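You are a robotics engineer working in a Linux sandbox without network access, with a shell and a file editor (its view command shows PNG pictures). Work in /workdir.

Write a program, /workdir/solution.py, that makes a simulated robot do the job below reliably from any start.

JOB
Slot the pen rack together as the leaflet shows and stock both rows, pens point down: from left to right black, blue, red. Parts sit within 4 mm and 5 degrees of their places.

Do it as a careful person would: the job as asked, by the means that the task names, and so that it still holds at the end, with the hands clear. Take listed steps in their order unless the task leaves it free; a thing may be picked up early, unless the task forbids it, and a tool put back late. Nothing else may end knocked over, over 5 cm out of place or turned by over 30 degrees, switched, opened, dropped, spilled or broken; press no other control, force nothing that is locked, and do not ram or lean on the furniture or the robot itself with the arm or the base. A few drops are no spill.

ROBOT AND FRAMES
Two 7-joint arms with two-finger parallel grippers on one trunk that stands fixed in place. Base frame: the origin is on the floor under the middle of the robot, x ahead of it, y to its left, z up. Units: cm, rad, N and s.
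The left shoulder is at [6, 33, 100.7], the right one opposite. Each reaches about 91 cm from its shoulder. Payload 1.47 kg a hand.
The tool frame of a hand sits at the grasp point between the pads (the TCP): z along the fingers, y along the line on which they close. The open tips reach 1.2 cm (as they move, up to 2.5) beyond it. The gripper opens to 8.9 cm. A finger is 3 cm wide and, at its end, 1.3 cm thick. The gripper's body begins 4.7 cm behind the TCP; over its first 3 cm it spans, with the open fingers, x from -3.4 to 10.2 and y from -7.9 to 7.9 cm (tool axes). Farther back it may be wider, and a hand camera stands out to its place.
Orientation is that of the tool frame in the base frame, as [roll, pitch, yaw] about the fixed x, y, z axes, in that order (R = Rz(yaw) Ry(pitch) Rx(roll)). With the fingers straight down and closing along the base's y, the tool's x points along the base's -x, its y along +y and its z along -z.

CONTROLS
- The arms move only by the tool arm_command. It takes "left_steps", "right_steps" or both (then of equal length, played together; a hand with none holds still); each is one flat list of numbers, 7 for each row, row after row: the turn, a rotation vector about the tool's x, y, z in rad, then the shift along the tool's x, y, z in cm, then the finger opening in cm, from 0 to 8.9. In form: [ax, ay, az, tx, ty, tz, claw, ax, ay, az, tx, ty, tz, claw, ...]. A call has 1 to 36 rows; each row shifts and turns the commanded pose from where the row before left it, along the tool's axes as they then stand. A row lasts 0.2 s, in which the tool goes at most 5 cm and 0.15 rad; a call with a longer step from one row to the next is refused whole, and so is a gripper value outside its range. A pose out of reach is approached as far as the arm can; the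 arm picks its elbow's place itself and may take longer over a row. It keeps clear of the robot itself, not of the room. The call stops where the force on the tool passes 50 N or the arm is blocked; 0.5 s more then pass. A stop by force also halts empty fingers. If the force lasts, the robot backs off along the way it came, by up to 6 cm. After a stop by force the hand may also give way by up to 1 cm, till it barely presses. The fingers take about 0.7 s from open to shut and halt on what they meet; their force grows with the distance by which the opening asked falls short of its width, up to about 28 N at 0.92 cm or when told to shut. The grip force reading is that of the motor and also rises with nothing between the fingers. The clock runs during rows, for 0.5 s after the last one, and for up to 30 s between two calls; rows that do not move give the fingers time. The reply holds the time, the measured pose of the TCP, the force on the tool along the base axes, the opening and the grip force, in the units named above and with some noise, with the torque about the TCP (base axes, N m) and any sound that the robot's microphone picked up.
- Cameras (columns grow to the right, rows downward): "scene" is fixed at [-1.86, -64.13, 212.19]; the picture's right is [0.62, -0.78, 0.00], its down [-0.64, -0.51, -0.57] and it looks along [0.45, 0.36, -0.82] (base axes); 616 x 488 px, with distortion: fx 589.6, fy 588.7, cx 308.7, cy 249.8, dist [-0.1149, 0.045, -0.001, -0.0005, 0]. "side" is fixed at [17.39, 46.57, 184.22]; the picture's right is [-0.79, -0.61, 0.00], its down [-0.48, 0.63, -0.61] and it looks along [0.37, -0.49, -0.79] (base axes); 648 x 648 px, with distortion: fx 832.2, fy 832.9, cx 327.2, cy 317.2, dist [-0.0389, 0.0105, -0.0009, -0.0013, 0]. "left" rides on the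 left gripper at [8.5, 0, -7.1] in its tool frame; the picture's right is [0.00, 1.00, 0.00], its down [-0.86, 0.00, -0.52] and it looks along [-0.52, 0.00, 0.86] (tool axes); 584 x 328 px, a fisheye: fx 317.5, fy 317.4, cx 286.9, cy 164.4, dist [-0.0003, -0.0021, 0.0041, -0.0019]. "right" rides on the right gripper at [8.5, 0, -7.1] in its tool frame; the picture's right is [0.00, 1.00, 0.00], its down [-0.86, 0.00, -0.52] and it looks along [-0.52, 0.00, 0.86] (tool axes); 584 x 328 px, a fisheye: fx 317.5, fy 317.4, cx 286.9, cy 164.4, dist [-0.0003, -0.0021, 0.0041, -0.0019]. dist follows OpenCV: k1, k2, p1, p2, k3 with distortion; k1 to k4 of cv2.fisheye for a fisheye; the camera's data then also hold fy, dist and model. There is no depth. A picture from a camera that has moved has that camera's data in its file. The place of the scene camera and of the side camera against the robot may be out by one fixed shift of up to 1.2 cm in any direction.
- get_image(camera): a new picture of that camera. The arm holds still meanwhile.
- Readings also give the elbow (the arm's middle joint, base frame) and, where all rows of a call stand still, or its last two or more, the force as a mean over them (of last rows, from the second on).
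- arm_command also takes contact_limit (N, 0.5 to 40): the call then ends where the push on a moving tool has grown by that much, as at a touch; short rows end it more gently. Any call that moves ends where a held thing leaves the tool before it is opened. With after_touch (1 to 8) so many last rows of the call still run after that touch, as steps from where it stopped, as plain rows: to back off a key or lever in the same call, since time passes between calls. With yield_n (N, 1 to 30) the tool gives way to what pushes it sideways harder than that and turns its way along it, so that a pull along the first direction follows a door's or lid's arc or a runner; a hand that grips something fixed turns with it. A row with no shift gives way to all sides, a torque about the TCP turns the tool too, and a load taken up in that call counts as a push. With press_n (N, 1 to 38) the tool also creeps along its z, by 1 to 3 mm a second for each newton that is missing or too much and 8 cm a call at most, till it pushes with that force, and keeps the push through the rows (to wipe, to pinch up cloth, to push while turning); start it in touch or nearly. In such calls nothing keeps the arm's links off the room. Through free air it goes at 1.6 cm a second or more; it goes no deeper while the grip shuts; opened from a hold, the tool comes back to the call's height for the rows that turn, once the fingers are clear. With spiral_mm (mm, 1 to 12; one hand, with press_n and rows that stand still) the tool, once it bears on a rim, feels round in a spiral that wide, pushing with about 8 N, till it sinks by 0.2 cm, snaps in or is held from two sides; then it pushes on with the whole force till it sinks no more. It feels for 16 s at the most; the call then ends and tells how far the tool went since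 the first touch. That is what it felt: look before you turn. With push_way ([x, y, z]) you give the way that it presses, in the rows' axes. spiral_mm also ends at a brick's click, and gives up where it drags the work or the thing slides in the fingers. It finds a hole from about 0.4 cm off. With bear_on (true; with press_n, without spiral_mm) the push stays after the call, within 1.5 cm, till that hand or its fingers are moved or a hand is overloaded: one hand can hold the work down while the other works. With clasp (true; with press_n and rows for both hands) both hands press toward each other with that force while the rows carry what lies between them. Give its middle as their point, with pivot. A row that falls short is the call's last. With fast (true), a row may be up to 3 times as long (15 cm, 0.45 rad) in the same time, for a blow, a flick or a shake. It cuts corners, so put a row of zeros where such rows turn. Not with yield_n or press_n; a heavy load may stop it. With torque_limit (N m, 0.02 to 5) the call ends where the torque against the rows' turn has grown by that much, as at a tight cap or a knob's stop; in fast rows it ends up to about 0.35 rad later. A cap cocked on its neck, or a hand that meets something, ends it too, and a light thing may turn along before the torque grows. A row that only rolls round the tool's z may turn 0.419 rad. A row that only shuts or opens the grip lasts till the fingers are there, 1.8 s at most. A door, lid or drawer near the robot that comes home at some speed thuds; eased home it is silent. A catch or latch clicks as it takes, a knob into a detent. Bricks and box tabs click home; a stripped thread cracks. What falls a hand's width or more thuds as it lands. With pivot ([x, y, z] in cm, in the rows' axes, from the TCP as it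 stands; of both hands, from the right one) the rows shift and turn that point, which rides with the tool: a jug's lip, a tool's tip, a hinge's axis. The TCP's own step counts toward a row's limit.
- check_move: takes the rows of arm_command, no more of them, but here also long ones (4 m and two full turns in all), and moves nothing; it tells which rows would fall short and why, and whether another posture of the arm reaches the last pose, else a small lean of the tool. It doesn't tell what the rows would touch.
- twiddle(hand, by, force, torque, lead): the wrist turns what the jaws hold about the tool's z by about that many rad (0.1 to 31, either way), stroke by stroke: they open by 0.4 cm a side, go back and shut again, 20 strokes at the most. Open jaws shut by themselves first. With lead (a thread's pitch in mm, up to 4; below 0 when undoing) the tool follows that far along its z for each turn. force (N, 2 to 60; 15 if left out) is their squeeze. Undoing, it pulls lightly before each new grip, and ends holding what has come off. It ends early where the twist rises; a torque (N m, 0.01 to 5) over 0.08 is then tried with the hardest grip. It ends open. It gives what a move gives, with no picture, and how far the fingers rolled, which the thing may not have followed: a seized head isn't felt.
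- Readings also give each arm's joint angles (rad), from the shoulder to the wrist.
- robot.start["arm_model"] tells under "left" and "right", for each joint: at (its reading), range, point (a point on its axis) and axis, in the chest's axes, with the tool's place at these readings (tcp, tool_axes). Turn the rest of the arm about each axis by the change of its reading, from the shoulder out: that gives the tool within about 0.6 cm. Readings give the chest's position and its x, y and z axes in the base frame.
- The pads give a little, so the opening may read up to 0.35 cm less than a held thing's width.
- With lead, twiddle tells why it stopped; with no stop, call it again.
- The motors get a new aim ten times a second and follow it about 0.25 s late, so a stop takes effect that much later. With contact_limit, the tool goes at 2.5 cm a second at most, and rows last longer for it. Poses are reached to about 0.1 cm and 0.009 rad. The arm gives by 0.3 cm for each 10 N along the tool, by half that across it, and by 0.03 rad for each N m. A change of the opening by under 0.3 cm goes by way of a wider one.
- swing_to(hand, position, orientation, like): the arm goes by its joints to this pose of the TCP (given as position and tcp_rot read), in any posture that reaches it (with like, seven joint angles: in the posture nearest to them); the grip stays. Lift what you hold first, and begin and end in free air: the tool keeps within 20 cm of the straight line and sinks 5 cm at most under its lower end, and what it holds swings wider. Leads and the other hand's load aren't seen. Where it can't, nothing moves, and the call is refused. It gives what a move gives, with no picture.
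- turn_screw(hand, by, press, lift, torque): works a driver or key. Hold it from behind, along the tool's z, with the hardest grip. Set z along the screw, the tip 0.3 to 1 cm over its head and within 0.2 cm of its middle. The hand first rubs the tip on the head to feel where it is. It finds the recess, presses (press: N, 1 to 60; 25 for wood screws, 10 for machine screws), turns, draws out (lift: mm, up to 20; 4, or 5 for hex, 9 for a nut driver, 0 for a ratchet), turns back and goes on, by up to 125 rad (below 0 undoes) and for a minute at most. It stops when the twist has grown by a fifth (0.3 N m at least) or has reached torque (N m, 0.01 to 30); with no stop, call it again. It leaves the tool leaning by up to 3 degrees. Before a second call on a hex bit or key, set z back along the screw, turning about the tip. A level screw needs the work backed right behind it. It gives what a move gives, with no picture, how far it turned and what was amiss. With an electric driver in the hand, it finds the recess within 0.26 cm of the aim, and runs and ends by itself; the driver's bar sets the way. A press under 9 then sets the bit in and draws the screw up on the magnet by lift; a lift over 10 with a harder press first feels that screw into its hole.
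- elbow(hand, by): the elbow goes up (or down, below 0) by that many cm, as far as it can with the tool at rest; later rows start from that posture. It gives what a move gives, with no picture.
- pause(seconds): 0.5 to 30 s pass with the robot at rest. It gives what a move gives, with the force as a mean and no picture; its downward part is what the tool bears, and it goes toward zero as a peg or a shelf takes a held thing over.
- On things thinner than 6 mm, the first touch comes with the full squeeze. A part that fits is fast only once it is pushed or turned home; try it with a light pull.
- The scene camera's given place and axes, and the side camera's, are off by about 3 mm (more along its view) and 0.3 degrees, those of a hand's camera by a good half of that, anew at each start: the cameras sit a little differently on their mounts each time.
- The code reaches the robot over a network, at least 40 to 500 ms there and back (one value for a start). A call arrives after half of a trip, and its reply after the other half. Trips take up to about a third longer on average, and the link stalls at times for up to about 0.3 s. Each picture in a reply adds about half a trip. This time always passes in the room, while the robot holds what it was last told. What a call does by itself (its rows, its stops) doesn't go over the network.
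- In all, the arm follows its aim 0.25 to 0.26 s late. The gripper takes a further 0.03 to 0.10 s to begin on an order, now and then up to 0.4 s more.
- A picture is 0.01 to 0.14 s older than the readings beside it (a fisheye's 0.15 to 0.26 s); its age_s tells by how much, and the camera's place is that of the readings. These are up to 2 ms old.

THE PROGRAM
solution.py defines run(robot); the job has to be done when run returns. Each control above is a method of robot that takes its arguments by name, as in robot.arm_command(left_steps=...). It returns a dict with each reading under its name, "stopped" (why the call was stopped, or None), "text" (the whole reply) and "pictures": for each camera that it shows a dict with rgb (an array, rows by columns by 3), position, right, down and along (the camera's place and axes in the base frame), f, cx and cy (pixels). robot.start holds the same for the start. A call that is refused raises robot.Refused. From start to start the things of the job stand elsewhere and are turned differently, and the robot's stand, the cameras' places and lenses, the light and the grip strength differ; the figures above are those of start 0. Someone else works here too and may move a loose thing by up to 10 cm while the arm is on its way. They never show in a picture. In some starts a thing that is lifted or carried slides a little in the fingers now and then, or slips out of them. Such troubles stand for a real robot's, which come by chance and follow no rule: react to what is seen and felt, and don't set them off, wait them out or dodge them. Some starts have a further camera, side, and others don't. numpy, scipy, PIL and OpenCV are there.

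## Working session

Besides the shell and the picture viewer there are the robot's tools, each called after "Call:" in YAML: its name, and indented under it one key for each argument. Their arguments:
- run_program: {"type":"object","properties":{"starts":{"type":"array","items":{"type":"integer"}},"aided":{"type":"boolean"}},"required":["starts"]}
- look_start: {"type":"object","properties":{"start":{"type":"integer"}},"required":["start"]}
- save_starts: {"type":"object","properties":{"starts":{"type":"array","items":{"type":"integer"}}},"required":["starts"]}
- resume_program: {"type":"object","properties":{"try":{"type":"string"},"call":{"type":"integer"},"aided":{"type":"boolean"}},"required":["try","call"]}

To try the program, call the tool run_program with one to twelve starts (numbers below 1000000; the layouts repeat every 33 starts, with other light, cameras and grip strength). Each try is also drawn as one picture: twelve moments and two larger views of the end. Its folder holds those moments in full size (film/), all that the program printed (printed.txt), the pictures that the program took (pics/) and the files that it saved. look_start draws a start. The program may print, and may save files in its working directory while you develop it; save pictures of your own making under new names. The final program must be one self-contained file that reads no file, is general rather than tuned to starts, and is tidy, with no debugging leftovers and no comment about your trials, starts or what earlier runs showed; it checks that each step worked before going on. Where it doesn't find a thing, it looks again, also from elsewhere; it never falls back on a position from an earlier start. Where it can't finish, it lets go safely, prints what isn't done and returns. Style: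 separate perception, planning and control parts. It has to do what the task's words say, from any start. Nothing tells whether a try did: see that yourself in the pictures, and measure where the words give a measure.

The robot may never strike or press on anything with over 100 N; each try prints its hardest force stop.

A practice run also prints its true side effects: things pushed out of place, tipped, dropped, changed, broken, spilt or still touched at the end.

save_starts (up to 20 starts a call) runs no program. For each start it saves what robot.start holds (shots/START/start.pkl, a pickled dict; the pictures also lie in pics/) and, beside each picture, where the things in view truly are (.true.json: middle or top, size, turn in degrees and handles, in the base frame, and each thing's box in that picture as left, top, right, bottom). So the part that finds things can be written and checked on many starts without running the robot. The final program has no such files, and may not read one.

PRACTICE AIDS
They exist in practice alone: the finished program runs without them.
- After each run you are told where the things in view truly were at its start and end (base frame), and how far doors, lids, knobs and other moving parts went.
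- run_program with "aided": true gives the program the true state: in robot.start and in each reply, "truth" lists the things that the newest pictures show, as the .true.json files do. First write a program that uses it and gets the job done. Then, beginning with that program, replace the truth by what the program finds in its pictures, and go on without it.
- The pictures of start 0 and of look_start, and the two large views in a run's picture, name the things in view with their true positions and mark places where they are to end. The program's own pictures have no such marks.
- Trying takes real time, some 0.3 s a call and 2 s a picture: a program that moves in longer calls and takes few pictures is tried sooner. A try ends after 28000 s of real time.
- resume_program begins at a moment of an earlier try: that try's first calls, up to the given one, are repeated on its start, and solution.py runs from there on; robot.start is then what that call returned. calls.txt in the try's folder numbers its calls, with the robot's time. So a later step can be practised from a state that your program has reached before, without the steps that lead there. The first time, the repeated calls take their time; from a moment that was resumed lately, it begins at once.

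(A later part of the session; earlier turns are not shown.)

Call:
run_program:
  starts: [21,22,25,27,30,32,36,41,42,45,47,48]
  aided: true

```text
start 21: the program ran to its end; ended at 1106 s after 568 calls; force stops 0; side effects: none; picture: runs/025_start21/film.png
truly, at the start (base frame, cm): side panel middle [63.0, 26.0, 80.8], turned -37.0 degrees; hole plate middle [80.1, -1.4, 75.4], turned -89.0 degrees; side panel middle [66.6, 23.3, 80.8], turned 143.0 degrees; hole plate middle [86.3, -1.4, 75.4], turned -89.0 degrees; header panel middle [70.5, 20.3, 80.8], turned -127.0 degrees; click pen middle [68.6, -21.2, 81.7], turned -93.0 degrees; click pen middle [68.5, -25.3, 81.7], turned -23.0 degrees; click pen middle [68.3, -29.3, 81.7], turned 47.0 degrees; click pen middle [73.3, -21.1, 81.7], turned 117.0 degrees; click pen middle [73.1, -25.5, 81.7], turned -173.0 degrees; click pen middle [73.0, -29.8, 81.7], turned -103.0 degrees; panel holder middle [66.6, 23.3, 75.0], turned -127.0 degrees; pen rack base middle [66.0, -3.0, 76.7], turned -90.0 degrees; pen block middle [70.8, -25.3, 76.5], turned -93.0 degrees; plate rest middle [83.2, -1.4, 74.6], turned -89.0 degrees
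truly, at the end (base frame, cm): side panel middle [66.0, -9.6, 80.8], turned -90.0 degrees; hole plate middle [67.6, -3.0, 83.6], turned -90.0 degrees; side panel middle [66.0, 3.6, 80.8], turned -90.0 degrees; hole plate middle [62.0, -3.1, 80.2], turned -90.0 degrees; header panel middle [71.0, -3.0, 89.0], turned -90.0 degrees; click pen middle [67.7, -6.8, 85.5], turned -44.0 degrees; click pen middle [62.3, 0.2, 82.1], turned -23.0 degrees; click pen middle [68.0, -2.8, 85.5], turned -11.0 degrees; click pen middle [62.4, -2.7, 82.1], turned 29.0 degrees; click pen middle [61.8, -6.8, 82.1], turned 150.0 degrees; click pen middle [67.2, 0.2, 85.5], turned -146.0 degrees; arm sleeve pack middle [38.0, 65.0, 98.1], turned -6.0 degrees; arm sleeve pack middle [22.0, 65.0, 98.1], turned -1.0 degrees
The rack is put together and stocked.

start 22: the program ran to its end; ended at 1126 s after 575 calls; force stops 0; side effects: none; picture: runs/025_start22/film.png
truly, at the start (base frame, cm): side panel middle [65.6, 28.5, 80.8], turned 21.0 degrees; hole plate middle [77.9, 4.2, 75.4], turned -92.0 degrees; side panel middle [69.8, 30.1, 80.8], turned -159.0 degrees; hole plate middle [84.1, 3.9, 75.4], turned -92.0 degrees; header panel middle [74.3, 31.9, 80.8], turned -69.0 degrees; click pen middle [59.3, -5.6, 81.7], turned -93.0 degrees; click pen middle [59.2, -9.7, 81.7], turned -23.0 degrees; click pen middle [59.0, -13.7, 81.7], turned 47.0 degrees; click pen middle [64.0, -5.5, 81.7], turned 117.0 degrees; click pen middle [63.7, -9.9, 81.7], turned -173.0 degrees; click pen middle [63.6, -14.2, 81.7], turned -103.0 degrees
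truly, at the end (base frame, cm): side panel middle [66.0, 0.4, 80.8], turned -90.0 degrees; hole plate middle [67.6, 7.0, 83.6], turned -90.0 degrees; side panel middle [65.9, 13.6, 80.8], turned -90.0 degrees; hole plate middle [62.1, 7.0, 80.2], turned -90.0 degrees; header panel middle [71.0, 7.0, 89.0], turned -90.0 degrees; click pen middle [67.4, 3.7, 85.5], turned 4.0 degrees; click pen middle [62.4, 10.2, 82.1], turned -23.0 degrees; click pen middle [67.8, 6.9, 85.5], turned -9.0 degrees; click pen middle [62.2, 6.8, 82.1], turned 150.0 degrees; click pen middle [61.9, 3.2, 82.1], turned 55.0 degrees; click pen middle [67.1, 11.0, 85.5], turned 143.0 degrees
Trouble: no part for the back hole plate is to be seen within reach.
The rack is put together and stocked.

start 25: the program ran to its end; ended at 908 s after 539 calls; force stops 0; side effects: none; picture: runs/025_start25/film.png
truly, at the start (base frame, cm): side panel middle [61.9, 27.2, 80.8], turned 22.0 degrees; hole plate middle [74.3, -1.3, 75.4], turned -84.0 degrees; side panel middle [66.0, 28.9, 80.8], turned -158.0 degrees; hole plate middle [80.4, -0.7, 75.4], turned -84.0 degrees; header panel middle [70.5, 30.8, 80.8], turned -68.0 degrees; click pen middle [60.7, -16.6, 81.7], turned -66.0 degrees; click pen middle [62.4, -20.3, 81.7], turned 4.0 degrees; click pen middle [64.0, -24.0, 81.7], turned 74.0 degrees; click pen middle [64.9, -14.5, 81.7], turned 144.0 degrees; click pen middle [66.6, -18.5, 81.7], turned -146.0 degrees; click pen middle [68.4, -22.4, 81.7], turned -76.0 degrees; panel holder middle [66.0, 28.9, 75.0], turned -68.0 degrees; pen rack base middle [61.0, 2.0, 76.7], turned -90.0 degrees
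truly, at the end (base frame, cm): side panel middle [61.0, -4.6, 80.8], turned -90.0 degrees; hole plate middle [62.6, 2.0, 83.6], turned -89.0 degrees; side panel middle [60.9, 8.6, 80.8], turned -90.0 degrees; hole plate middle [57.0, 2.0, 80.2], turned -89.0 degrees; header panel middle [66.0, 2.0, 89.0], turned -90.0 degrees; click pen middle [62.9, -1.5, 85.5], turned -14.0 degrees; click pen middle [56.8, 5.8, 82.1], turned -8.0 degrees; click pen middle [63.0, 2.3, 85.5], turned -10.0 degrees; click pen middle [56.9, 2.0, 82.1], turned 120.0 degrees; click pen middle [56.7, -1.8, 82.1], turned 118.0 degrees; click pen middle [62.4, 5.6, 85.5], turned 142.0 degrees; arm sleeve pack middle [33.0, 70.0, 98.1], turned -6.0 degrees; arm sleeve pack middle [17.0, 70.0, 98.1], turned -1.0 degrees
The rack is put together and stocked.

start 27: the program ran to its end; ended at 1026 s after 566 calls; force stops 0; side effects: none; picture: runs/025_start27/film.png
truly, at the start (base frame, cm): side panel middle [63.3, 14.2, 80.8], turned 36.0 degrees; hole plate middle [77.2, -8.8, 75.4], turned -72.0 degrees; side panel middle [66.9, 16.8, 80.8], turned -144.0 degrees; hole plate middle [83.1, -6.9, 75.4], turned -72.0 degrees; header panel middle [70.9, 19.6, 80.8], turned -54.0 degrees; click pen middle [62.3, -24.9, 81.7], turned -52.0 degrees; click pen middle [64.9, -28.0, 81.7], turned 18.0 degrees; click pen middle [67.4, -31.2, 81.7], turned 88.0 degrees; click pen middle [65.9, -21.8, 81.7], turned 158.0 degrees; click pen middle [68.5, -25.2, 81.7], turned -132.0 degrees; click pen middle [71.2, -28.5, 81.7], turned -62.0 degrees; arm sleeve pack middle [33.0, 60.0, 98.1], turned -6.0 degrees; arm sleeve pack middle [17.0, 60.0, 98.1], turned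 -1.0 degrees; date bag middle [31.0, 60.6, 65.4], turned 3.0 degrees
truly, at the end (base frame, cm): side panel middle [61.0, -14.6, 80.8], turned -90.0 degrees; hole plate middle [57.0, -8.0, 80.2], turned -90.0 degrees; side panel middle [61.0, -1.4, 80.8], turned -90.0 degrees; hole plate middle [62.6, -7.9, 83.6], turned -90.0 degrees; header panel middle [66.0, -8.0, 89.0], turned -90.0 degrees; click pen middle [63.0, -11.2, 85.5], turned -15.0 degrees; click pen middle [62.4, -4.0, 85.5], turned 25.0 degrees; click pen middle [62.4, -7.6, 85.5], turned 46.0 degrees; click pen middle [57.2, -8.2, 82.1], turned 165.0 degrees; click pen middle [56.7, -11.6, 82.1], turned -125.0 degrees; click pen middle [57.3, -4.2, 82.1], turned -118.0 degrees; arm sleeve pack middle [33.0, 60.0, 98.1], turned -6.0 degrees; arm sleeve pack middle [17.0, 60.0, 98.1], turned -1.0 degrees
Trouble: the black pen of the front row does not go in.
The rack is put together and stocked.

start 30: the program ran to its end; ended at 4661 s after 1336 calls; force stops 0; side effects: none; picture: runs/025_start30/film.png
truly, at the start (base frame, cm): side panel middle [53.6, 24.8, 80.8], turned -2.0 degrees; hole plate middle [74.3, 2.1, 75.4], turned -86.0 degrees; side panel middle [58.1, 24.6, 80.8], turned 178.0 degrees; hole plate middle [80.5, 2.6, 75.4], turned -86.0 degrees; header panel middle [62.9, 24.4, 80.8], turned -92.0 degrees; click pen middle [59.2, -17.0, 81.7], turned -60.0 degrees; click pen middle [61.4, -20.5, 81.7], turned 10.0 degrees; click pen middle [63.4, -24.0, 81.7], turned 80.0 degrees; click pen middle [63.2, -14.4, 81.7], turned 150.0 degrees; click pen middle [65.3, -18.2, 81.7], turned -140.0 degrees; click pen middle [67.6, -21.8, 81.7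], turned -70.0 degrees; arm sleeve pack middle [33.0, 70.0, 98.1], turned -6.0 degrees; arm sleeve pack middle [17.0, 70.0, 98.1], turned -1.0 degrees; arm sleeve pack middle [1.0, 70.0, 98.1], turned 4.0 degrees; date bag middle [31.0, 70.6, 65.4], turned 3.0 degrees
truly, at the end (base frame, cm): side panel middle [61.0, -4.6, 80.8], turned -90.0 degrees; hole plate middle [74.3, 2.1, 75.4], turned -86.0 degrees; side panel middle [60.9, 8.6, 80.8], turned -90.0 degrees; hole plate middle [81.2, 25.7, 74.2], turned -53.0 degrees; header panel middle [62.9, 24.4, 80.8], turned -92.0 degrees; click pen middle [59.2, -17.0, 81.7], turned -60.0 degrees; click pen middle [61.4, -20.5, 81.7], turned 10.0 degrees; click pen middle [63.4, -24.0, 81.7], turned 80.0 degrees; click pen middle [63.2, -14.4, 81.7], turned 150.0 degrees; click pen middle [65.3, -18.2, 81.7], turned -140.0 degrees; click pen middle [67.6, -21.8, 81.7], turned -70.0 degrees; arm sleeve pack middle [33.0, 70.0, 98.1], turned -6.0 degrees; arm sleeve pack middle [17.0, 70.0, 98.1], turned -1.0 degrees; panel holder middle [58.1, 24.6, 75.0], turned -92.0 degrees
Trouble: the side panel has left the left hand.
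Trouble: the panel holder is not where it was.
Trouble: the hole plate has left the left hand.
Trouble: the fingers did not close on the hole plate.
Trouble: no part for the right side panel is to be seen within reach.
Trouble: no part for the right side panel is to be seen within reach.
Trouble: no part for the right side panel is to be seen within reach.
Trouble: no part for the right side panel is to be seen within reach.
Trouble: no part for the right side panel is to be seen within reach.
Trouble: no part for the right side panel is to be seen within reach.
Trouble: no part for the right side panel is to be seen within reach.
Not in place: right side panel, front hole plate, back hole plate, header, black pen of the back row, blue pen of the back row, red pen of the back row, black pen of the front row, blue pen of the front row, red pen of the front row.

start 32: the program ran to its end; ended at 1124 s after 546 calls; force stops 0; side effects: none; picture: runs/025_start32/film.png
truly, at the start (base frame, cm): side panel middle [58.2, 20.0, 80.8], turned -10.0 degrees; hole plate middle [75.3, -5.1, 75.4], turned -96.0 degrees; side panel middle [62.7, 19.2, 80.8], turned 170.0 degrees; hole plate middle [81.5, -5.7, 75.4], turned -96.0 degrees; header panel middle [67.5, 18.4, 80.8], turned -100.0 degrees; click pen middle [52.1, -24.3, 81.7], turned -76.0 degrees; click pen middle [53.2, -28.2, 81.7], turned -6.0 degrees; click pen middle [54.1, -32.2, 81.7], turned 64.0 degrees; click pen middle [56.6, -22.9, 81.7], turned 134.0 degrees; click pen middle [57.6, -27.1, 81.7], turned -156.0 degrees; click pen middle [58.8, -31.3, 81.7], turned -86.0 degrees; arm sleeve pack middle [33.0, 60.0, 98.1], turned -6.0 degrees; arm sleeve pack middle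 [17.0, 60.0, 98.1], turned -1.0 degrees; pen block middle [55.4, -27.6, 76.5], turned -76.0 degrees; pen rack base middle [61.0, -8.0, 76.7], turned -90.0 degrees; arm sleeve pack middle [1.0, 60.0, 98.1], turned 4.0 degrees
truly, at the end (base frame, cm): side panel middle [60.9, -14.6, 80.8], turned -90.0 degrees; hole plate middle [62.5, -8.1, 83.6], turned -90.0 degrees; side panel middle [60.9, -1.4, 80.8], turned -90.0 degrees; hole plate middle [57.0, -8.0, 80.2], turned -90.0 degrees; header panel middle [65.9, -8.1, 89.0], turned -90.0 degrees; click pen middle [62.3, -11.9, 85.5], turned 29.0 degrees; click pen middle [57.4, -4.7, 82.1], turned -24.0 degrees; click pen middle [57.1, -7.6, 82.1], turned 79.0 degrees; click pen middle [62.7, -8.4, 85.5], turned -135.0 degrees; click pen middle [57.3, -12.0, 82.1], turned -60.0 degrees; click pen middle [62.1, -4.7, 85.5], turned 157.0 degrees; arm sleeve pack middle [33.0, 60.0, 98.1], turned -6.0 degrees; arm sleeve pack middle [17.0, 60.0, 98.1], turned -1.0 degrees; pen block middle [55.4, -27.6, 76.5], turned -76.0 degrees
The rack is put together and stocked.

start 36: the program ran to its end; ended at 927 s after 552 calls; force stops 0; side effects: none; picture: runs/025_start36/film.png
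truly, at the start (base frame, cm): side panel middle [59.8, 19.1, 80.8], turned -8.0 degrees; hole plate middle [75.3, -7.1, 75.4], turned -83.0 degrees; side panel middle [64.2, 18.5, 80.8], turned 172.0 degrees; hole plate middle [81.5, -6.3, 75.4], turned -83.0 degrees; header panel middle [69.0, 17.8, 80.8], turned -98.0 degrees; click pen middle [63.4, -22.2, 81.7], turned -70.0 degrees; click pen middle [64.9, -26.0, 81.7], turned 0.0 degrees; click pen middle [66.2, -29.8, 81.7], turned 70.0 degrees; click pen middle [67.8, -20.3, 81.7], turned 140.0 degrees; click pen middle [69.2, -24.4, 81.7], turned -150.0 degrees; click pen middle [70.7, -28.4, 81.7], turned -80.0 degrees; arm sleeve pack middle [33.0, 65.0, 98.1], turned -6.0 degrees; pen block middle [67.0, -25.2, 76.5], turned -70.0 degrees; pen rack base middle [61.0, -3.0, 76.7], turned -90.0 degrees; date bag middle [31.0, 65.6, 65.4], turned 3.0 degrees; plate rest middle [78.4, -6.7, 74.6], turned -83.0 degrees
truly, at the end (base frame, cm): side panel middle [61.0, -9.6, 80.8], turned -90.0 degrees; hole plate middle [62.6, -3.0, 83.6], turned -90.0 degrees; side panel middle [60.9, 3.6, 80.8], turned -90.0 degrees; hole plate middle [57.0, -3.0, 80.2], turned -89.0 degrees; header panel middle [66.0, -3.0, 89.0], turned -89.0 degrees; click pen middle [63.0, -6.6, 85.5], turned -15.0 degrees; click pen middle [57.3, 0.7, 82.1], turned -22.0 degrees; click pen middle [63.0, -3.3, 85.5], turned -10.0 degrees; click pen middle [56.7, -2.7, 82.1], turned 151.0 degrees; click pen middle [56.7, -6.8, 82.1], turned 113.0 degrees; click pen middle [62.8, 0.7, 85.5], turned -116.0 degrees; arm sleeve pack middle [33.0, 65.0, 98.1], turned -6.0 degrees
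The rack is put together and stocked.

start 41: the program ran to its end; ended at 2051 s after 1027 calls; force stops 0; side effects: none; picture: runs/025_start41/film.png
truly, at the start (base frame, cm): side panel middle [67.4, 24.8, 80.8], turned -7.0 degrees; hole plate middle [76.4, -5.9, 75.4], turned -87.0 degrees; side panel middle [71.8, 24.2, 80.8], turned 173.0 degrees; hole plate middle [82.6, -5.5, 75.4], turned -87.0 degrees; header panel middle [76.7, 23.6, 80.8], turned -97.0 degrees; click pen middle [65.2, -18.4, 81.7], turned -94.0 degrees; click pen middle [65.1, -22.5, 81.7], turned -24.0 degrees; click pen middle [64.7, -26.5, 81.7], turned 46.0 degrees; click pen middle [70.0, -18.5, 81.7], turned 116.0 degrees; click pen middle [69.6, -22.8, 81.7], turned -174.0 degrees; click pen middle [69.4, -27.1, 81.7], turned -104.0 degrees; pen rack base middle [61.0, 2.0, 76.7], turned -90.0 degrees; panel holder middle [71.8, 24.2, 75.0], turned -97.0 degrees; pen block middle [67.3, -22.6, 76.5], turned -94.0 degrees
truly, at the end (base frame, cm): side panel middle [60.9, -4.6, 80.8], turned -90.0 degrees; hole plate middle [62.6, 2.0, 83.6], turned -90.0 degrees; side panel middle [60.9, 8.6, 80.8], turned -90.0 degrees; hole plate middle [56.9, 2.0, 80.2], turned -90.0 degrees; header panel middle [66.0, 1.9, 89.0], turned -90.0 degrees; click pen middle [63.0, -1.4, 85.5], turned -25.0 degrees; click pen middle [57.1, 5.6, 82.1], turned -34.0 degrees; click pen middle [63.1, 1.8, 85.5], turned -8.0 degrees; click pen middle [56.6, 2.1, 82.1], turned 164.0 degrees; click pen middle [16.5, 1.9, 5.1], turned -175.0 degrees; click pen middle [62.9, 5.7, 85.5], turned 141.0 degrees
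Trouble: the pen has left the right hand.
Trouble: the pen and the rack do not show as they should.
Trouble: no part for the red pen of the front row is to be seen within reach.
Trouble: no part for the red pen of the front row is to be seen within reach.
Trouble: no part for the red pen of the front row is to be seen within reach.
Trouble: no part for the red pen of the front row is to be seen within reach.
Trouble: no part for the red pen of the front row is to be seen within reach.
Trouble: no part for the red pen of the front row is to be seen within reach.
Trouble: no part for the red pen of the front row is to be seen within reach.
Not in place: header, red pen of the front row.

start 42: the program ran to its end; ended at 1084 s after 589 calls; force stops 0; side effects: none; picture: runs/025_start42/film.png
truly, at the start (base frame, cm): side panel middle [54.9, 39.2, 80.8], turned 6.0 degrees; hole plate middle [76.9, 22.3, 75.4], turned -102.0 degrees; side panel middle [59.4, 39.8, 80.8], turned -174.0 degrees; hole plate middle [83.0, 21.0, 75.4], turned -102.0 degrees; header panel middle [64.2, 40.3, 80.8], turned -84.0 degrees; click pen middle [67.1, -5.4, 81.7], turned -123.0 degrees; click pen middle [65.0, -8.9, 81.7], turned -53.0 degrees; click pen middle [62.8, -12.3, 81.7], turned 17.0 degrees; click pen middle [71.2, -7.7, 81.7], turned 87.0 degrees; click pen middle [68.8, -11.4, 81.7], turned 157.0 degrees; click pen middle [66.6, -15.0, 81.7], turned -133.0 degrees; panel holder middle [59.4, 39.8, 75.0], turned -84.0 degrees; pen rack base middle [61.0, 12.0, 76.7], turned -90.0 degrees
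truly, at the end (base frame, cm): side panel middle [61.0, 5.4, 80.8], turned -90.0 degrees; hole plate middle [62.7, 12.0, 83.6], turned -90.0 degrees; side panel middle [60.9, 18.6, 80.8], turned -90.0 degrees; hole plate middle [57.0, 11.9, 80.2], turned -90.0 degrees; header panel middle [66.0, 11.9, 89.0], turned -90.0 degrees; click pen middle [63.0, 8.0, 85.5], turned -59.0 degrees; click pen middle [56.9, 15.8, 82.1], turned -8.0 degrees; click pen middle [57.1, 11.8, 82.1], turned 35.0 degrees; click pen middle [63.0, 12.4, 85.5], turned 57.0 degrees; click pen middle [56.7, 8.1, 82.1], turned 161.0 degrees; click pen middle [62.3, 15.4, 85.5], turned 157.0 degrees; panel holder middle [59.4, 39.8, 75.0], turned -84.0 degrees; arm sleeve pack middle [33.0, 80.0, 98.1], turned -6.0 degrees
Trouble: the side panel has left the left hand.
The rack is put together and stocked.

start 45: the program ran to its end; ended at 1084 s after 608 calls; force stops 0; side effects: none; picture: runs/025_start45/film.png
truly, at the start (base frame, cm): side panel middle [57.7, 28.8, 80.8], turned 27.0 degrees; hole plate middle [72.6, 7.3, 75.4], turned -89.0 degrees; side panel middle [61.7, 30.8, 80.8], turned -153.0 degrees; hole plate middle [78.8, 7.5, 75.4], turned -89.0 degrees; header panel middle [66.0, 33.0, 80.8], turned -63.0 degrees; click pen middle [59.8, -15.6, 81.7], turned -64.0 degrees; click pen middle [61.7, -19.2, 81.7], turned 6.0 degrees; click pen middle [63.5, -22.9, 81.7], turned 76.0 degrees; click pen middle [63.9, -13.3, 81.7], turned 146.0 degrees; click pen middle [65.8, -17.2, 81.7], turned -144.0 degrees; click pen middle [67.8, -21.0, 81.7], turned -74.0 degrees; arm sleeve pack middle [33.0, 75.0, 98.1], turned -6.0 degrees; arm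 sleeve pack middle [17.0, 75.0, 98.1], turned -1.0 degrees; arm sleeve pack middle [1.0, 75.0, 98.1], turned 4.0 degrees
truly, at the end (base frame, cm): side panel middle [61.0, 0.4, 80.8], turned -90.0 degrees; hole plate middle [62.6, 6.9, 83.6], turned -90.0 degrees; side panel middle [61.0, 13.6, 80.8], turned -90.0 degrees; hole plate middle [57.1, 6.9, 80.2], turned -90.0 degrees; header panel middle [66.0, 7.0, 89.0], turned -90.0 degrees; click pen middle [62.8, 3.3, 85.5], turned -15.0 degrees; click pen middle [56.9, 10.8, 82.1], turned -8.0 degrees; click pen middle [62.7, 7.0, 85.5], turned -2.0 degrees; click pen middle [56.9, 7.2, 82.1], turned 15.0 degrees; click pen middle [57.6, 3.4, 82.0], turned 75.0 degrees; click pen middle [62.1, 10.2, 85.4], turned 152.0 degrees; arm sleeve pack middle [33.0, 75.0, 98.1], turned -6.0 degrees; arm sleeve pack middle [17.0, 75.0, 98.1], turned -1.0 degrees; panel holder middle [61.7, 30.8, 75.0], turned -63.0 degrees
Trouble: the red pen of the back row does not go in.
Trouble: the blue pen of the front row does not go in.
The rack is put together and stocked.

start 47: the program ran to its end; ended at 1106 s after 633 calls; force stops 0; side effects: none; picture: runs/025_start47/film.png
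truly, at the start (base frame, cm): side panel middle [54.4, 22.4, 80.8], turned 0.0 degrees; hole plate middle [74.8, 7.5, 75.4], turned -98.0 degrees; side panel middle [58.9, 22.4, 80.8], turned -180.0 degrees; hole plate middle [81.0, 6.6, 75.4], turned -98.0 degrees; header panel middle [63.7, 22.4, 80.8], turned -90.0 degrees; click pen middle [63.2, -17.8, 81.7], turned -55.0 degrees; click pen middle [65.7, -21.1, 81.7], turned 15.0 degrees; click pen middle [68.0, -24.5, 81.7], turned 85.0 degrees; click pen middle [67.0, -14.9, 81.7], turned 155.0 degrees; click pen middle [69.4, -18.5, 81.7], turned -135.0 degrees; click pen middle [71.9, -22.0, 81.7], turned -65.0 degrees; panel holder middle [58.9, 22.4, 75.0], turned -90.0 degrees; pen rack base middle [61.0, 2.0, 76.7], turned -90.0 degrees
truly, at the end (base frame, cm): side panel middle [60.9, 8.6, 80.8], turned -90.0 degrees; hole plate middle [62.6, 2.0, 83.6], turned -90.0 degrees; side panel middle [60.9, -4.6, 80.8], turned -90.0 degrees; hole plate middle [56.9, 2.0, 80.2], turned -90.0 degrees; header panel middle [66.0, 2.0, 89.0], turned -90.0 degrees; click pen middle [63.1, -1.4, 85.5], turned -15.0 degrees; click pen middle [57.4, 5.3, 82.1], turned -20.0 degrees; click pen middle [62.7, 2.1, 85.5], turned -24.0 degrees; click pen middle [56.7, 2.4, 82.1], turned 163.0 degrees; click pen middle [56.5, -1.4, 82.1], turned -152.0 degrees; click pen middle [62.8, 5.2, 85.5], turned -117.0 degrees; arm sleeve pack middle [33.0, 70.0, 98.1], turned -6.0 degrees; arm sleeve pack middle [17.0, 70.0, 98.1], turned -1.0 degrees; panel holder middle [58.9, 22.4, 75.0], turned -90.0 degrees
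Trouble: the side panel has left the left hand.
Trouble: the side panel has left the left hand.
Trouble: the blue pen of the back row does not go in.
The rack is put together and stocked.

start 48: the program ran to its end; ended at 1124 s after 564 calls; force stops 0; side effects: none; picture: runs/025_start48/film.png
truly, at the start (base frame, cm): side panel middle [57.8, 22.2, 80.8], turned 27.0 degrees; hole plate middle [74.2, -0.2, 75.4], turned -93.0 degrees; side panel middle [61.9, 24.3, 80.8], turned -153.0 degrees; hole plate middle [80.4, -0.5, 75.4], turned -93.0 degrees; header panel middle [66.2, 26.5, 80.8], turned -63.0 degrees; click pen middle [60.3, -18.6, 81.7], turned -78.0 degrees; click pen middle [61.3, -22.6, 81.7], turned -8.0 degrees; click pen middle [62.2, -26.6, 81.7], turned 62.0 degrees; click pen middle [64.9, -17.3, 81.7], turned 132.0 degrees; click pen middle [65.8, -21.6, 81.7], turned -158.0 degrees; click pen middle [66.8, -25.8, 81.7], turned -88.0 degrees; arm sleeve pack middle [33.0, 70.0, 97.6]; arm sleeve pack middle [17.0, 70.0, 98.1], turned -1.0 degrees; pen block middle [63.6, -22.1, 76.5], turned -78.0 degrees; date bag middle [31.0, 70.6, 65.4], turned 3.0 degrees; pen rack base middle [61.0, 2.0, 76.7], turned -90.0 degrees
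truly, at the end (base frame, cm): side panel middle [60.9, -4.6, 80.8], turned -90.0 degrees; hole plate middle [62.6, 2.0, 83.6], turned -90.0 degrees; side panel middle [61.0, 8.6, 80.8], turned -90.0 degrees; hole plate middle [57.0, 2.1, 80.2], turned -90.0 degrees; header panel middle [66.0, 2.0, 89.0], turned -90.0 degrees; click pen middle [62.4, -1.9, 85.5], turned -15.0 degrees; click pen middle [57.3, 5.3, 82.1], turned -17.0 degrees; click pen middle [62.9, 2.3, 85.5], turned -10.0 degrees; click pen middle [56.6, 2.1, 82.1], turned 150.0 degrees; click pen middle [57.1, -1.3, 82.1], turned 26.0 degrees; click pen middle [62.7, 6.0, 85.5], turned 150.0 degrees; arm sleeve pack middle [33.0, 70.0, 97.6]
Trouble: the side panel has left the left hand.
The rack is put together and stocked.
```

```bash
cd /workdir; grep -n -E "TROUBLE|FOUND|pick|SEATED|HOME|seek|laid|later|HANDOVER|follow" runs/025_start30/notes.txt | cut -c1-210 | head -70; ls runs/025_start30
```

```text
69:[56 122s] later [80.54  2.62 75.39  0.04  0.03  3.64] 1.36
70:[56 122s] later [74.35  2.23 75.39  0.02 -0.04  3.65] 1.13
73:[58 134s] pick side panel left 1.15 [  2.2   0.    8.8 180.    0.    0. ] 0.5 True None
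93:[77 165s] TROUBLE the side panel has left the left hand
116:[91 184s] seek side panel None 4 (array([60.97, -2.47, 74.99, 12.62, -2.1 ,  7.55]), np.int64(205), np.int64(377), np.float64(0.54))
123:[99 214s] seek side panel None 6 (array([60.96, -2.5 , 74.96, 13.61, -2.02,  7.56]), np.int64(305), np.int64(705), np.float64(0.43))
128:[105 232s] seek side panel None 8 (array([61.01, -4.51, 74.63,  0.53,  0.12, -0.35]), np.int64(510), np.int64(1081), np.float64(0.47))
142:[122 265s] seek side panel None 12 (array([61.  , -4.51, 74.65,  0.58,  0.13, -0.33]), np.int64(682), np.int64(1407), np.float64(0.48))
149:[130 290s] seek side panel None 14 (array([60.96, -4.5 , 74.65,  0.61,  0.3 , -0.33]), np.int64(708), np.int64(1489), np.float64(0.47))
156:[138 317s] seek side panel None 16 (array([60.97, -4.5 , 74.65,  0.59,  0.27, -0.36]), np.int64(779), np.int64(1623), np.float64(0.48))
157:[138 317s] seek hole plate None 16 (array([80.65,  2.38, 75.43, -0.35,  2.97,  3.39]), np.int64(1205), np.int64(1874), np.float64(0.64))
164:[146 358s] seek hole plate None 18 (array([ 80.65,   2.38,  75.42, 179.77,   2.63,   3.41]), np.int64(1413), np.int64(2158), np.float64(0.65))
165:[146 358s] FOUND hole plate None [  80.65    2.38   75.42    0.23   -2.63 -176.59] astray True None None
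166:[146 358s] seek hole plate None 18 (array([ 74.46,   2.04,  75.39, 179.89,   3.48,   3.44]), np.int64(1456), np.int64(2493), np.float64(0.58))
171:[152 393s] seek hole plate None 20 (array([74.44,  2.04, 75.38, -0.05,  3.12,  3.48]), np.int64(1607), np.int64(2841), np.float64(0.56))
176:[158 428s] seek hole plate None 22 (array([  74.39,    2.04,   75.38,  179.98,   -1.1 , -176.27]), np.int64(1761), np.int64(3188), np.float64(0.55))
188:[173 474s] seek hole plate None 26 (array([  74.41,    2.05,   75.38, -179.95,    2.2 ,    3.69]), np.int64(2275), np.int64(3797), np.float64(0.6))
195:[181 513s] seek hole plate None 28 (array([  74.41,    2.05,   75.39, -179.95,    2.32,    3.67]), np.int64(2272), np.int64(3797), np.float64(0.6))
202:[189 552s] seek hole plate None 30 (array([  74.41,    2.05,   75.39,  179.95,   -2.26, -176.31]), np.int64(2339), np.int64(4083), np.float64(0.57))
203:[189 552s] later [  80.65    2.38   75.42    0.23   -2.63 -176.59] -inf
206:[191 585s] pick hole plate left 1.15 [  0.08  -0.     2.39 180.   -32.5  180.  ] 5.74 True None
228:[214 640s] laid [  82.05   26.46   74.29    0.2    -0.07 -139.87]
230:[218 644s] later [  82.03   26.47   74.25   -0.01    0.   -139.84] 1.09
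231:[218 644s] pick side panel left 0.09 [  3.2   0.   11.6 180.    0.    0. ] 0.5 True None
235:[221 650s] TROUBLE the panel holder is not where it was
256:[233 661s] seek side panel None 4 (array([ 75.12,  -1.96,  81.83, 168.76, -34.22,  99.94]), np.int64(180), np.int64(371), np.float64(0.48))
263:[241 697s] seek side panel None 6 (array([60.99, -4.45, 74.53,  0.55, -0.71, -1.07]), np.int64(342), np.int64(762), np.float64(0.45))
271:[250 726s] seek side panel None 8 (array([60.9 , -4.57, 74.64,  0.31, -0.04, -0.39]), np.int64(507), np.int64(1071), np.float64(0.47))
284:[266 758s] seek side panel None 12 (array([60.88, -4.58, 74.64,  0.28,  0.01, -0.39]), np.int64(703), np.int64(1441), np.float64(0.49))
291:[274 786s] seek side panel None 14 (array([60.83, -4.58, 74.64,  0.25,  0.08, -0.34]), np.int64(847), np.int64(1646), np.float64(0.51))
298:[282 816s] seek side panel None 16 (array([60.82, -4.58, 74.64,  0.22,  0.12, -0.35]), np.int64(852), np.int64(1778), np.float64(0.48))
299:[282 816s] seek hole plate None 16 (array([82.08, 26.4 , 74.37, -0.04, -2.8 , 40.09]), np.int64(832), np.int64(1248), np.float64(0.66))
306:[290 856s] seek hole plate None 18 (array([  82.03,   26.38,   74.37,   -0.07,    3.98, -139.88]), np.int64(1047), np.int64(1601), np.float64(0.65))
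307:[290 856s] FOUND hole plate None [  82.03   26.38   74.37   -0.07    3.98 -139.88] astray True None None
308:[290 856s] seek hole plate None 18 (array([  74.22,    2.13,   75.53,  179.84,    1.78, -176.28]), np.int64(1484), np.int64(2680), np.float64(0.55))
313:[296 890s] seek hole plate None 20 (array([  74.22,    2.13,   75.49, -179.84,   -3.39,    3.62]), np.int64(1810), np.int64(3027), np.float64(0.6))
318:[302 926s] seek hole plate None 22 (array([  74.21,    2.13,   75.5 ,   -0.23,    3.45, -176.33]), np.int64(1974), np.int64(3259), np.float64(0.6))
319:[302 926s] FOUND hole plate None [  74.21    2.13   75.5    -0.23    3.45 -176.33] astray True None None
320:[302 926s] later [  82.03   26.38   74.37   -0.07    3.98 -139.88] -inf
321:[302 926s] pick hole plate left 0.97 [  0.08  -0.     2.39 180.   -32.5  180.  ] 5.74 True None
337:[318 980s] TROUBLE the hole plate has left the left hand
358:[332 995s] seek side panel None 4 (array([60.83, -3.6 , 74.52,  6.91, -0.52,  4.51]), np.int64(220), np.int64(419), np.float64(0.52))
365:[340 1020s] seek side panel None 6 (array([60.85, -4.1 , 74.51,  3.44, -0.01,  2.  ]), np.int64(334), np.int64(757), np.float64(0.44))
370:[346 1036s] seek side panel None 8 (array([61.01, -4.62, 74.6 , -0.03, -0.34, -0.54]), np.int64(524), np.int64(1084), np.float64(0.48))
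383:[362 1067s] seek side panel None 12 (array([61.04, -4.62, 74.59, -0.04, -0.59, -0.56]), np.int64(727), np.int64(1534), np.float64(0.47))
390:[370 1094s] seek side panel None 14 (array([60.97, -4.61, 74.6 ,  0.04, -0.45, -0.57]), np.int64(778), np.int64(1729), np.float64(0.45))
397:[378 1127s] seek side panel None 16 (array([ 101.21,   50.02,   94.8 , -179.5 ,   12.09,   70.2 ]), np.int64(169), np.int64(374), np.float64(0.45))
398:[378 1127s] seek hole plate None 16 (array([  81.98,   26.24,   74.42, -179.9 ,   -1.45, -141.49]), np.int64(1184), np.int64(1696), np.float64(0.7))
405:[386 1166s] seek hole plate None 18 (array([  81.96,   26.3 ,   74.37, -179.98,   -0.61, -141.44]), np.int64(1548), np.int64(2110), np.float64(0.73))
406:[386 1166s] FOUND hole plate None [81.96 26.3  74.25  0.    0.   38.56] astray False None None
407:[386 1166s] seek hole plate None 18 (array([81.95, 26.32, 74.31, -0.17, -1.82, 38.49]), np.int64(647), np.int64(827), np.float64(0.78))
412:[392 1201s] seek hole plate None 20 (array([81.96, 26.32, 74.31, -0.06, -1.43, 38.56]), np.int64(1198), np.int64(1580), np.float64(0.76))
413:[392 1201s] FOUND hole plate None [81.96 26.32 74.31 -0.06 -1.43 38.56] astray True None None
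414:[392 1201s] later [81.96 26.32 74.31 -0.06 -1.43 38.56] -inf
415:[392 1201s] pick hole plate left -0.26 [  0.     7.2    2.33 180.     0.   -90.  ] 3.8 False [0.  0.  4.5]
430:[410 1267s] TROUBLE the fingers did not close on the hole plate
451:[422 1280s] seek side panel None 4 (array([60.93, -4.62, 74.31, -0.81, -0.59, -3.07]), np.int64(203), np.int64(436), np.float64(0.46))
459:[431 1308s] seek side panel None 6 (array([61.05, -4.64, 74.58, -0.14, -0.27, -0.71]), np.int64(343), np.int64(757), np.float64(0.45))
464:[437 1325s] seek side panel None 8 (array([61.02, -4.62, 74.58,  0.01, -0.25, -0.56]), np.int64(519), np.int64(1053), np.float64(0.49))
478:[454 1356s] seek side panel None 12 (array([61.03, -4.63, 74.57, -0.05, -0.31, -0.64]), np.int64(722), np.int64(1488), np.float64(0.48))
485:[462 1382s] seek side panel None 14 (array([60.96, -4.6 , 74.58,  0.14, -0.02, -0.51]), np.int64(827), np.int64(1630), np.float64(0.51))
492:[470 1408s] seek side panel None 16 (array([61.  , -4.61, 74.58,  0.07, -0.1 , -0.63]), np.int64(825), np.int64(1833), np.float64(0.45))
493:[470 1408s] seek hole plate None 16 (array([  81.26,   25.66,   74.15, -179.51,    4.23, -143.87]), np.int64(705), np.int64(1234), np.float64(0.57))
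500:[478 1447s] seek hole plate None 18 (array([  81.19,   25.68,   74.31, -179.89,    0.33,   36.29]), np.int64(953), np.int64(1497), np.float64(0.63))
501:[478 1447s] FOUND hole plate None [  81.19   25.68   74.25    0.      0.   -143.71] astray False None None
502:[478 1447s] seek hole plate None 18 (array([  74.39,    2.  ,   75.39,    0.28,   -1.91, -176.37]), np.int64(990), np.int64(1855), np.float64(0.53))
507:[484 1482s] seek hole plate None 20 (array([  74.35,    2.01,   75.37,    0.15,   -0.15, -176.26]), np.int64(1263), np.int64(2219), np.float64(0.57))
512:[490 1519s] seek hole plate None 22 (array([ 74.32,   2.02,  75.41, 179.96,   1.42,   3.72]), np.int64(1396), np.int64(2532), np.float64(0.55))
524:[505 1565s] seek hole plate None 26 (array([  74.27,    2.22,   75.6 ,   -0.18,   -1.09, -176.37]), np.int64(1763), np.int64(3010), np.float64(0.58))
531:[513 1603s] seek hole plate None 28 (array([  74.27,    2.23,   75.58, -179.77,    0.65,    3.61]), np.int64(1972), np.int64(3228), np.float64(0.61))
calls.txt
film
film.png
log.pkl
notes.txt
pics
printed.txt
search_0138.pkl
search_0146.pkl
search_0189.pkl
search_0282.pkl
search_0290.pkl
search_0302.pkl
search_0378.pkl
search_0386.pkl
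search_0392.pkl
search_0470.pkl
search_0478.pkl
search_0513.pkl
search_0607.pkl
search_0621.pkl
search_0627.pkl
search_0673.pkl
search_0726.pkl
search_0740.pkl
search_0746.pkl
search_0792.pkl
search_0852.pkl
search_0866.pkl
search_0872.pkl
search_0920.pkl
search_0973.pkl
search_0981.pkl
search_1023.pkl
search_1067.pkl
search_1127.pkl
search_1141.pkl
search_1183.pkl
search_1221.pkl
search_1273.pkl
search_1281.pkl
search_1293.pkl
search_1334.pkl
solution.py
```

```bash
cd /workdir && grep -n -B45 "TROUBLE" runs/025_start27/notes.txt | cut -c1-220 | grep -v "measure side\|measure base"
```

```text
681-[456 779s] measure hole plate [62.62 -7.95 83.74  0.13 -0.69  0.45] d [ 0.03  0.1   0.06  0.07 -0.31  0.12] 121 140 0.83
684-[456 779s] measure pen [56.94 -4.48 79.94 -0.04  0.04 90.11] d [-0.02  0.05 -0.03  0.17  0.11  0.  ] 60 81 0.7
685-[456 779s] depths [0.62]
686-[457 784s] r arm_c {'contact_limit': 3.0} [57.04 -4.75 88.33] F [-0.1 -0.7  1.1] gap 1.04 stopped in row 11 (right hand): the force on the tool changed by as much as was asked; the commanded pose now lies on the row'
687-[458 786s] r arm_c {'contact_limit': 3.0} [56.99 -4.79 88.32] F [-0.5 -0.9  0.8] gap 1.04 stopped in row 5 (right hand): the force on the tool changed by as much as was asked; the commanded pose now lies on the row's
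688-[458 786s] home 3.0 [ 0.   -0.11  2.58 -0.29  0.05 -0.07] [-0.5 -0.9  0.8]
690-[460 786s] measure hole plate [57.   -8.12 80.32 -0.17  0.14 -0.12] d [ 0.05  0.   -0.01 -0.01 -0.25  0.01] 100 120 0.8
691-[460 786s] measure hole plate [62.57 -8.05 83.69  0.02 -0.34  0.34] d [-0.05 -0.1  -0.05 -0.11  0.36 -0.12] 113 132 0.82
694-[460 786s] measure pen [57.09 -4.55 77.59 -0.3  -0.   90.07] d [-0.04  0.03  0.   -0.04 -0.04 -0.  ] 37 62 0.55
695-[460 786s] depths [2.97]
696-[461 791s] r arm_c {'contact_limit': 5.0} [57.   -4.8  88.28] F [-0.6 -0.4  2.7] gap 1.04 stopped in row 4 (right hand): the force on the tool changed by as much as was asked; the commanded pose now lies on the row's
697-[462 793s] r arm_c {'contact_limit': 5.0} [57.03 -4.78 88.26] F [-0.4 -0.3  1.8] gap 1.04 stopped in row 7 (right hand): the force on the tool changed by as much as was asked; the commanded pose now lies on the row's
698-[462 793s] home 5.0 [-0.06 -0.21  2.52 -0.77  0.18 -0.09] [-0.4 -0.3  1.8]
700-[464 793s] measure hole plate [57.03 -8.17 80.32 -0.19  0.26 -0.36] d [ 0.03 -0.04  0.01 -0.01  0.12 -0.24] 98 121 0.78
701-[464 793s] measure hole plate [62.59 -8.04 83.7   0.   -0.3  -0.03] d [ 0.02  0.01  0.   -0.02  0.05 -0.38] 114 131 0.84
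704-[464 793s] measure pen [57.19 -4.6  77.48 -0.91 -0.24 90.06] d [-0.03  0.03 -0.05 -0.15 -0.41  0.  ] 40 46 0.78
705-[464 793s] depths [3.08]
706-[465 796s] r arm_c {'contact_limit': 8.0} [57.11 -4.74 88.26] F [-0.5  0.3  3.2] gap 1.04 stopped in row 4 (right hand): the force on the tool changed by as much as was asked; the commanded pose now lies on the row's
707-[466 799s] r arm_c {'contact_limit': 8.0} [57.06 -4.74 88.25] F [0.3 0.7 2.9] gap 1.04 stopped in row 10 (right hand): the force on the tool changed by as much as was asked; the commanded pose now lies on the row's l
708-[466 799s] home 8.0 [-0.12 -0.22  2.46 -0.93  0.11 -0.09] [0.3 0.7 2.9]
710-[468 799s] measure hole plate [57.08 -8.12 80.34 -0.12  0.34 -0.14] d [0.04 0.04 0.02 0.06 0.08 0.2 ] 100 123 0.78
711-[468 799s] measure hole plate [62.62 -8.01 83.7  -0.01 -0.23  0.15] d [ 0.02  0.03  0.01 -0.01  0.07  0.17] 110 130 0.81
714-[468 799s] measure pen [57.24 -4.61 77.43 -1.14 -0.49 90.07] d [ 0.01 -0.02 -0.04 -0.23 -0.59 -0.  ] 37 46 0.73
715-[468 799s] depths [3.15]
716-[469 802s] r arm_c {'contact_limit': 12.0} [57.2  -4.53 88.21] F [-0.8  0.4  1. ] gap 1.04 stopped in row 5 (right hand): the force on the tool changed by as much as was asked; the commanded pose now lies on the row'
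717-[470 805s] r arm_c {'contact_limit': 12.0} [57.21 -4.39 88.14] F [-1.5  0.6  2. ] gap 1.04 stopped in row 10 (right hand): the force on the tool changed by as much as was asked; the commanded pose now lies on the row
718-[470 805s] home 12.0 [ 0.1  -0.46  2.32 -1.6   0.26  0.13] [-1.5  0.6  2. ]
720-[472 805s] measure hole plate [57.11 -8.   80.33 -0.15  0.55 -0.22] d [ 0.02  0.14 -0.01 -0.03  0.2  -0.13] 99 125 0.76
721-[472 805s] measure hole plate [62.66 -7.78 83.71  0.04 -0.49  0.1 ] d [ 0.03  0.23  0.01  0.05 -0.26 -0.1 ] 116 141 0.79
724-[472 805s] measure pen [57.43 -4.38 77.32 -1.56 -0.4  90.31] d [ 0.03  0.04 -0.    0.03 -0.65  0.  ] 35 41 0.76
725-[472 805s] depths [3.25]
726:[472 805s] TROUBLE the black pen of the front row does not go in
```

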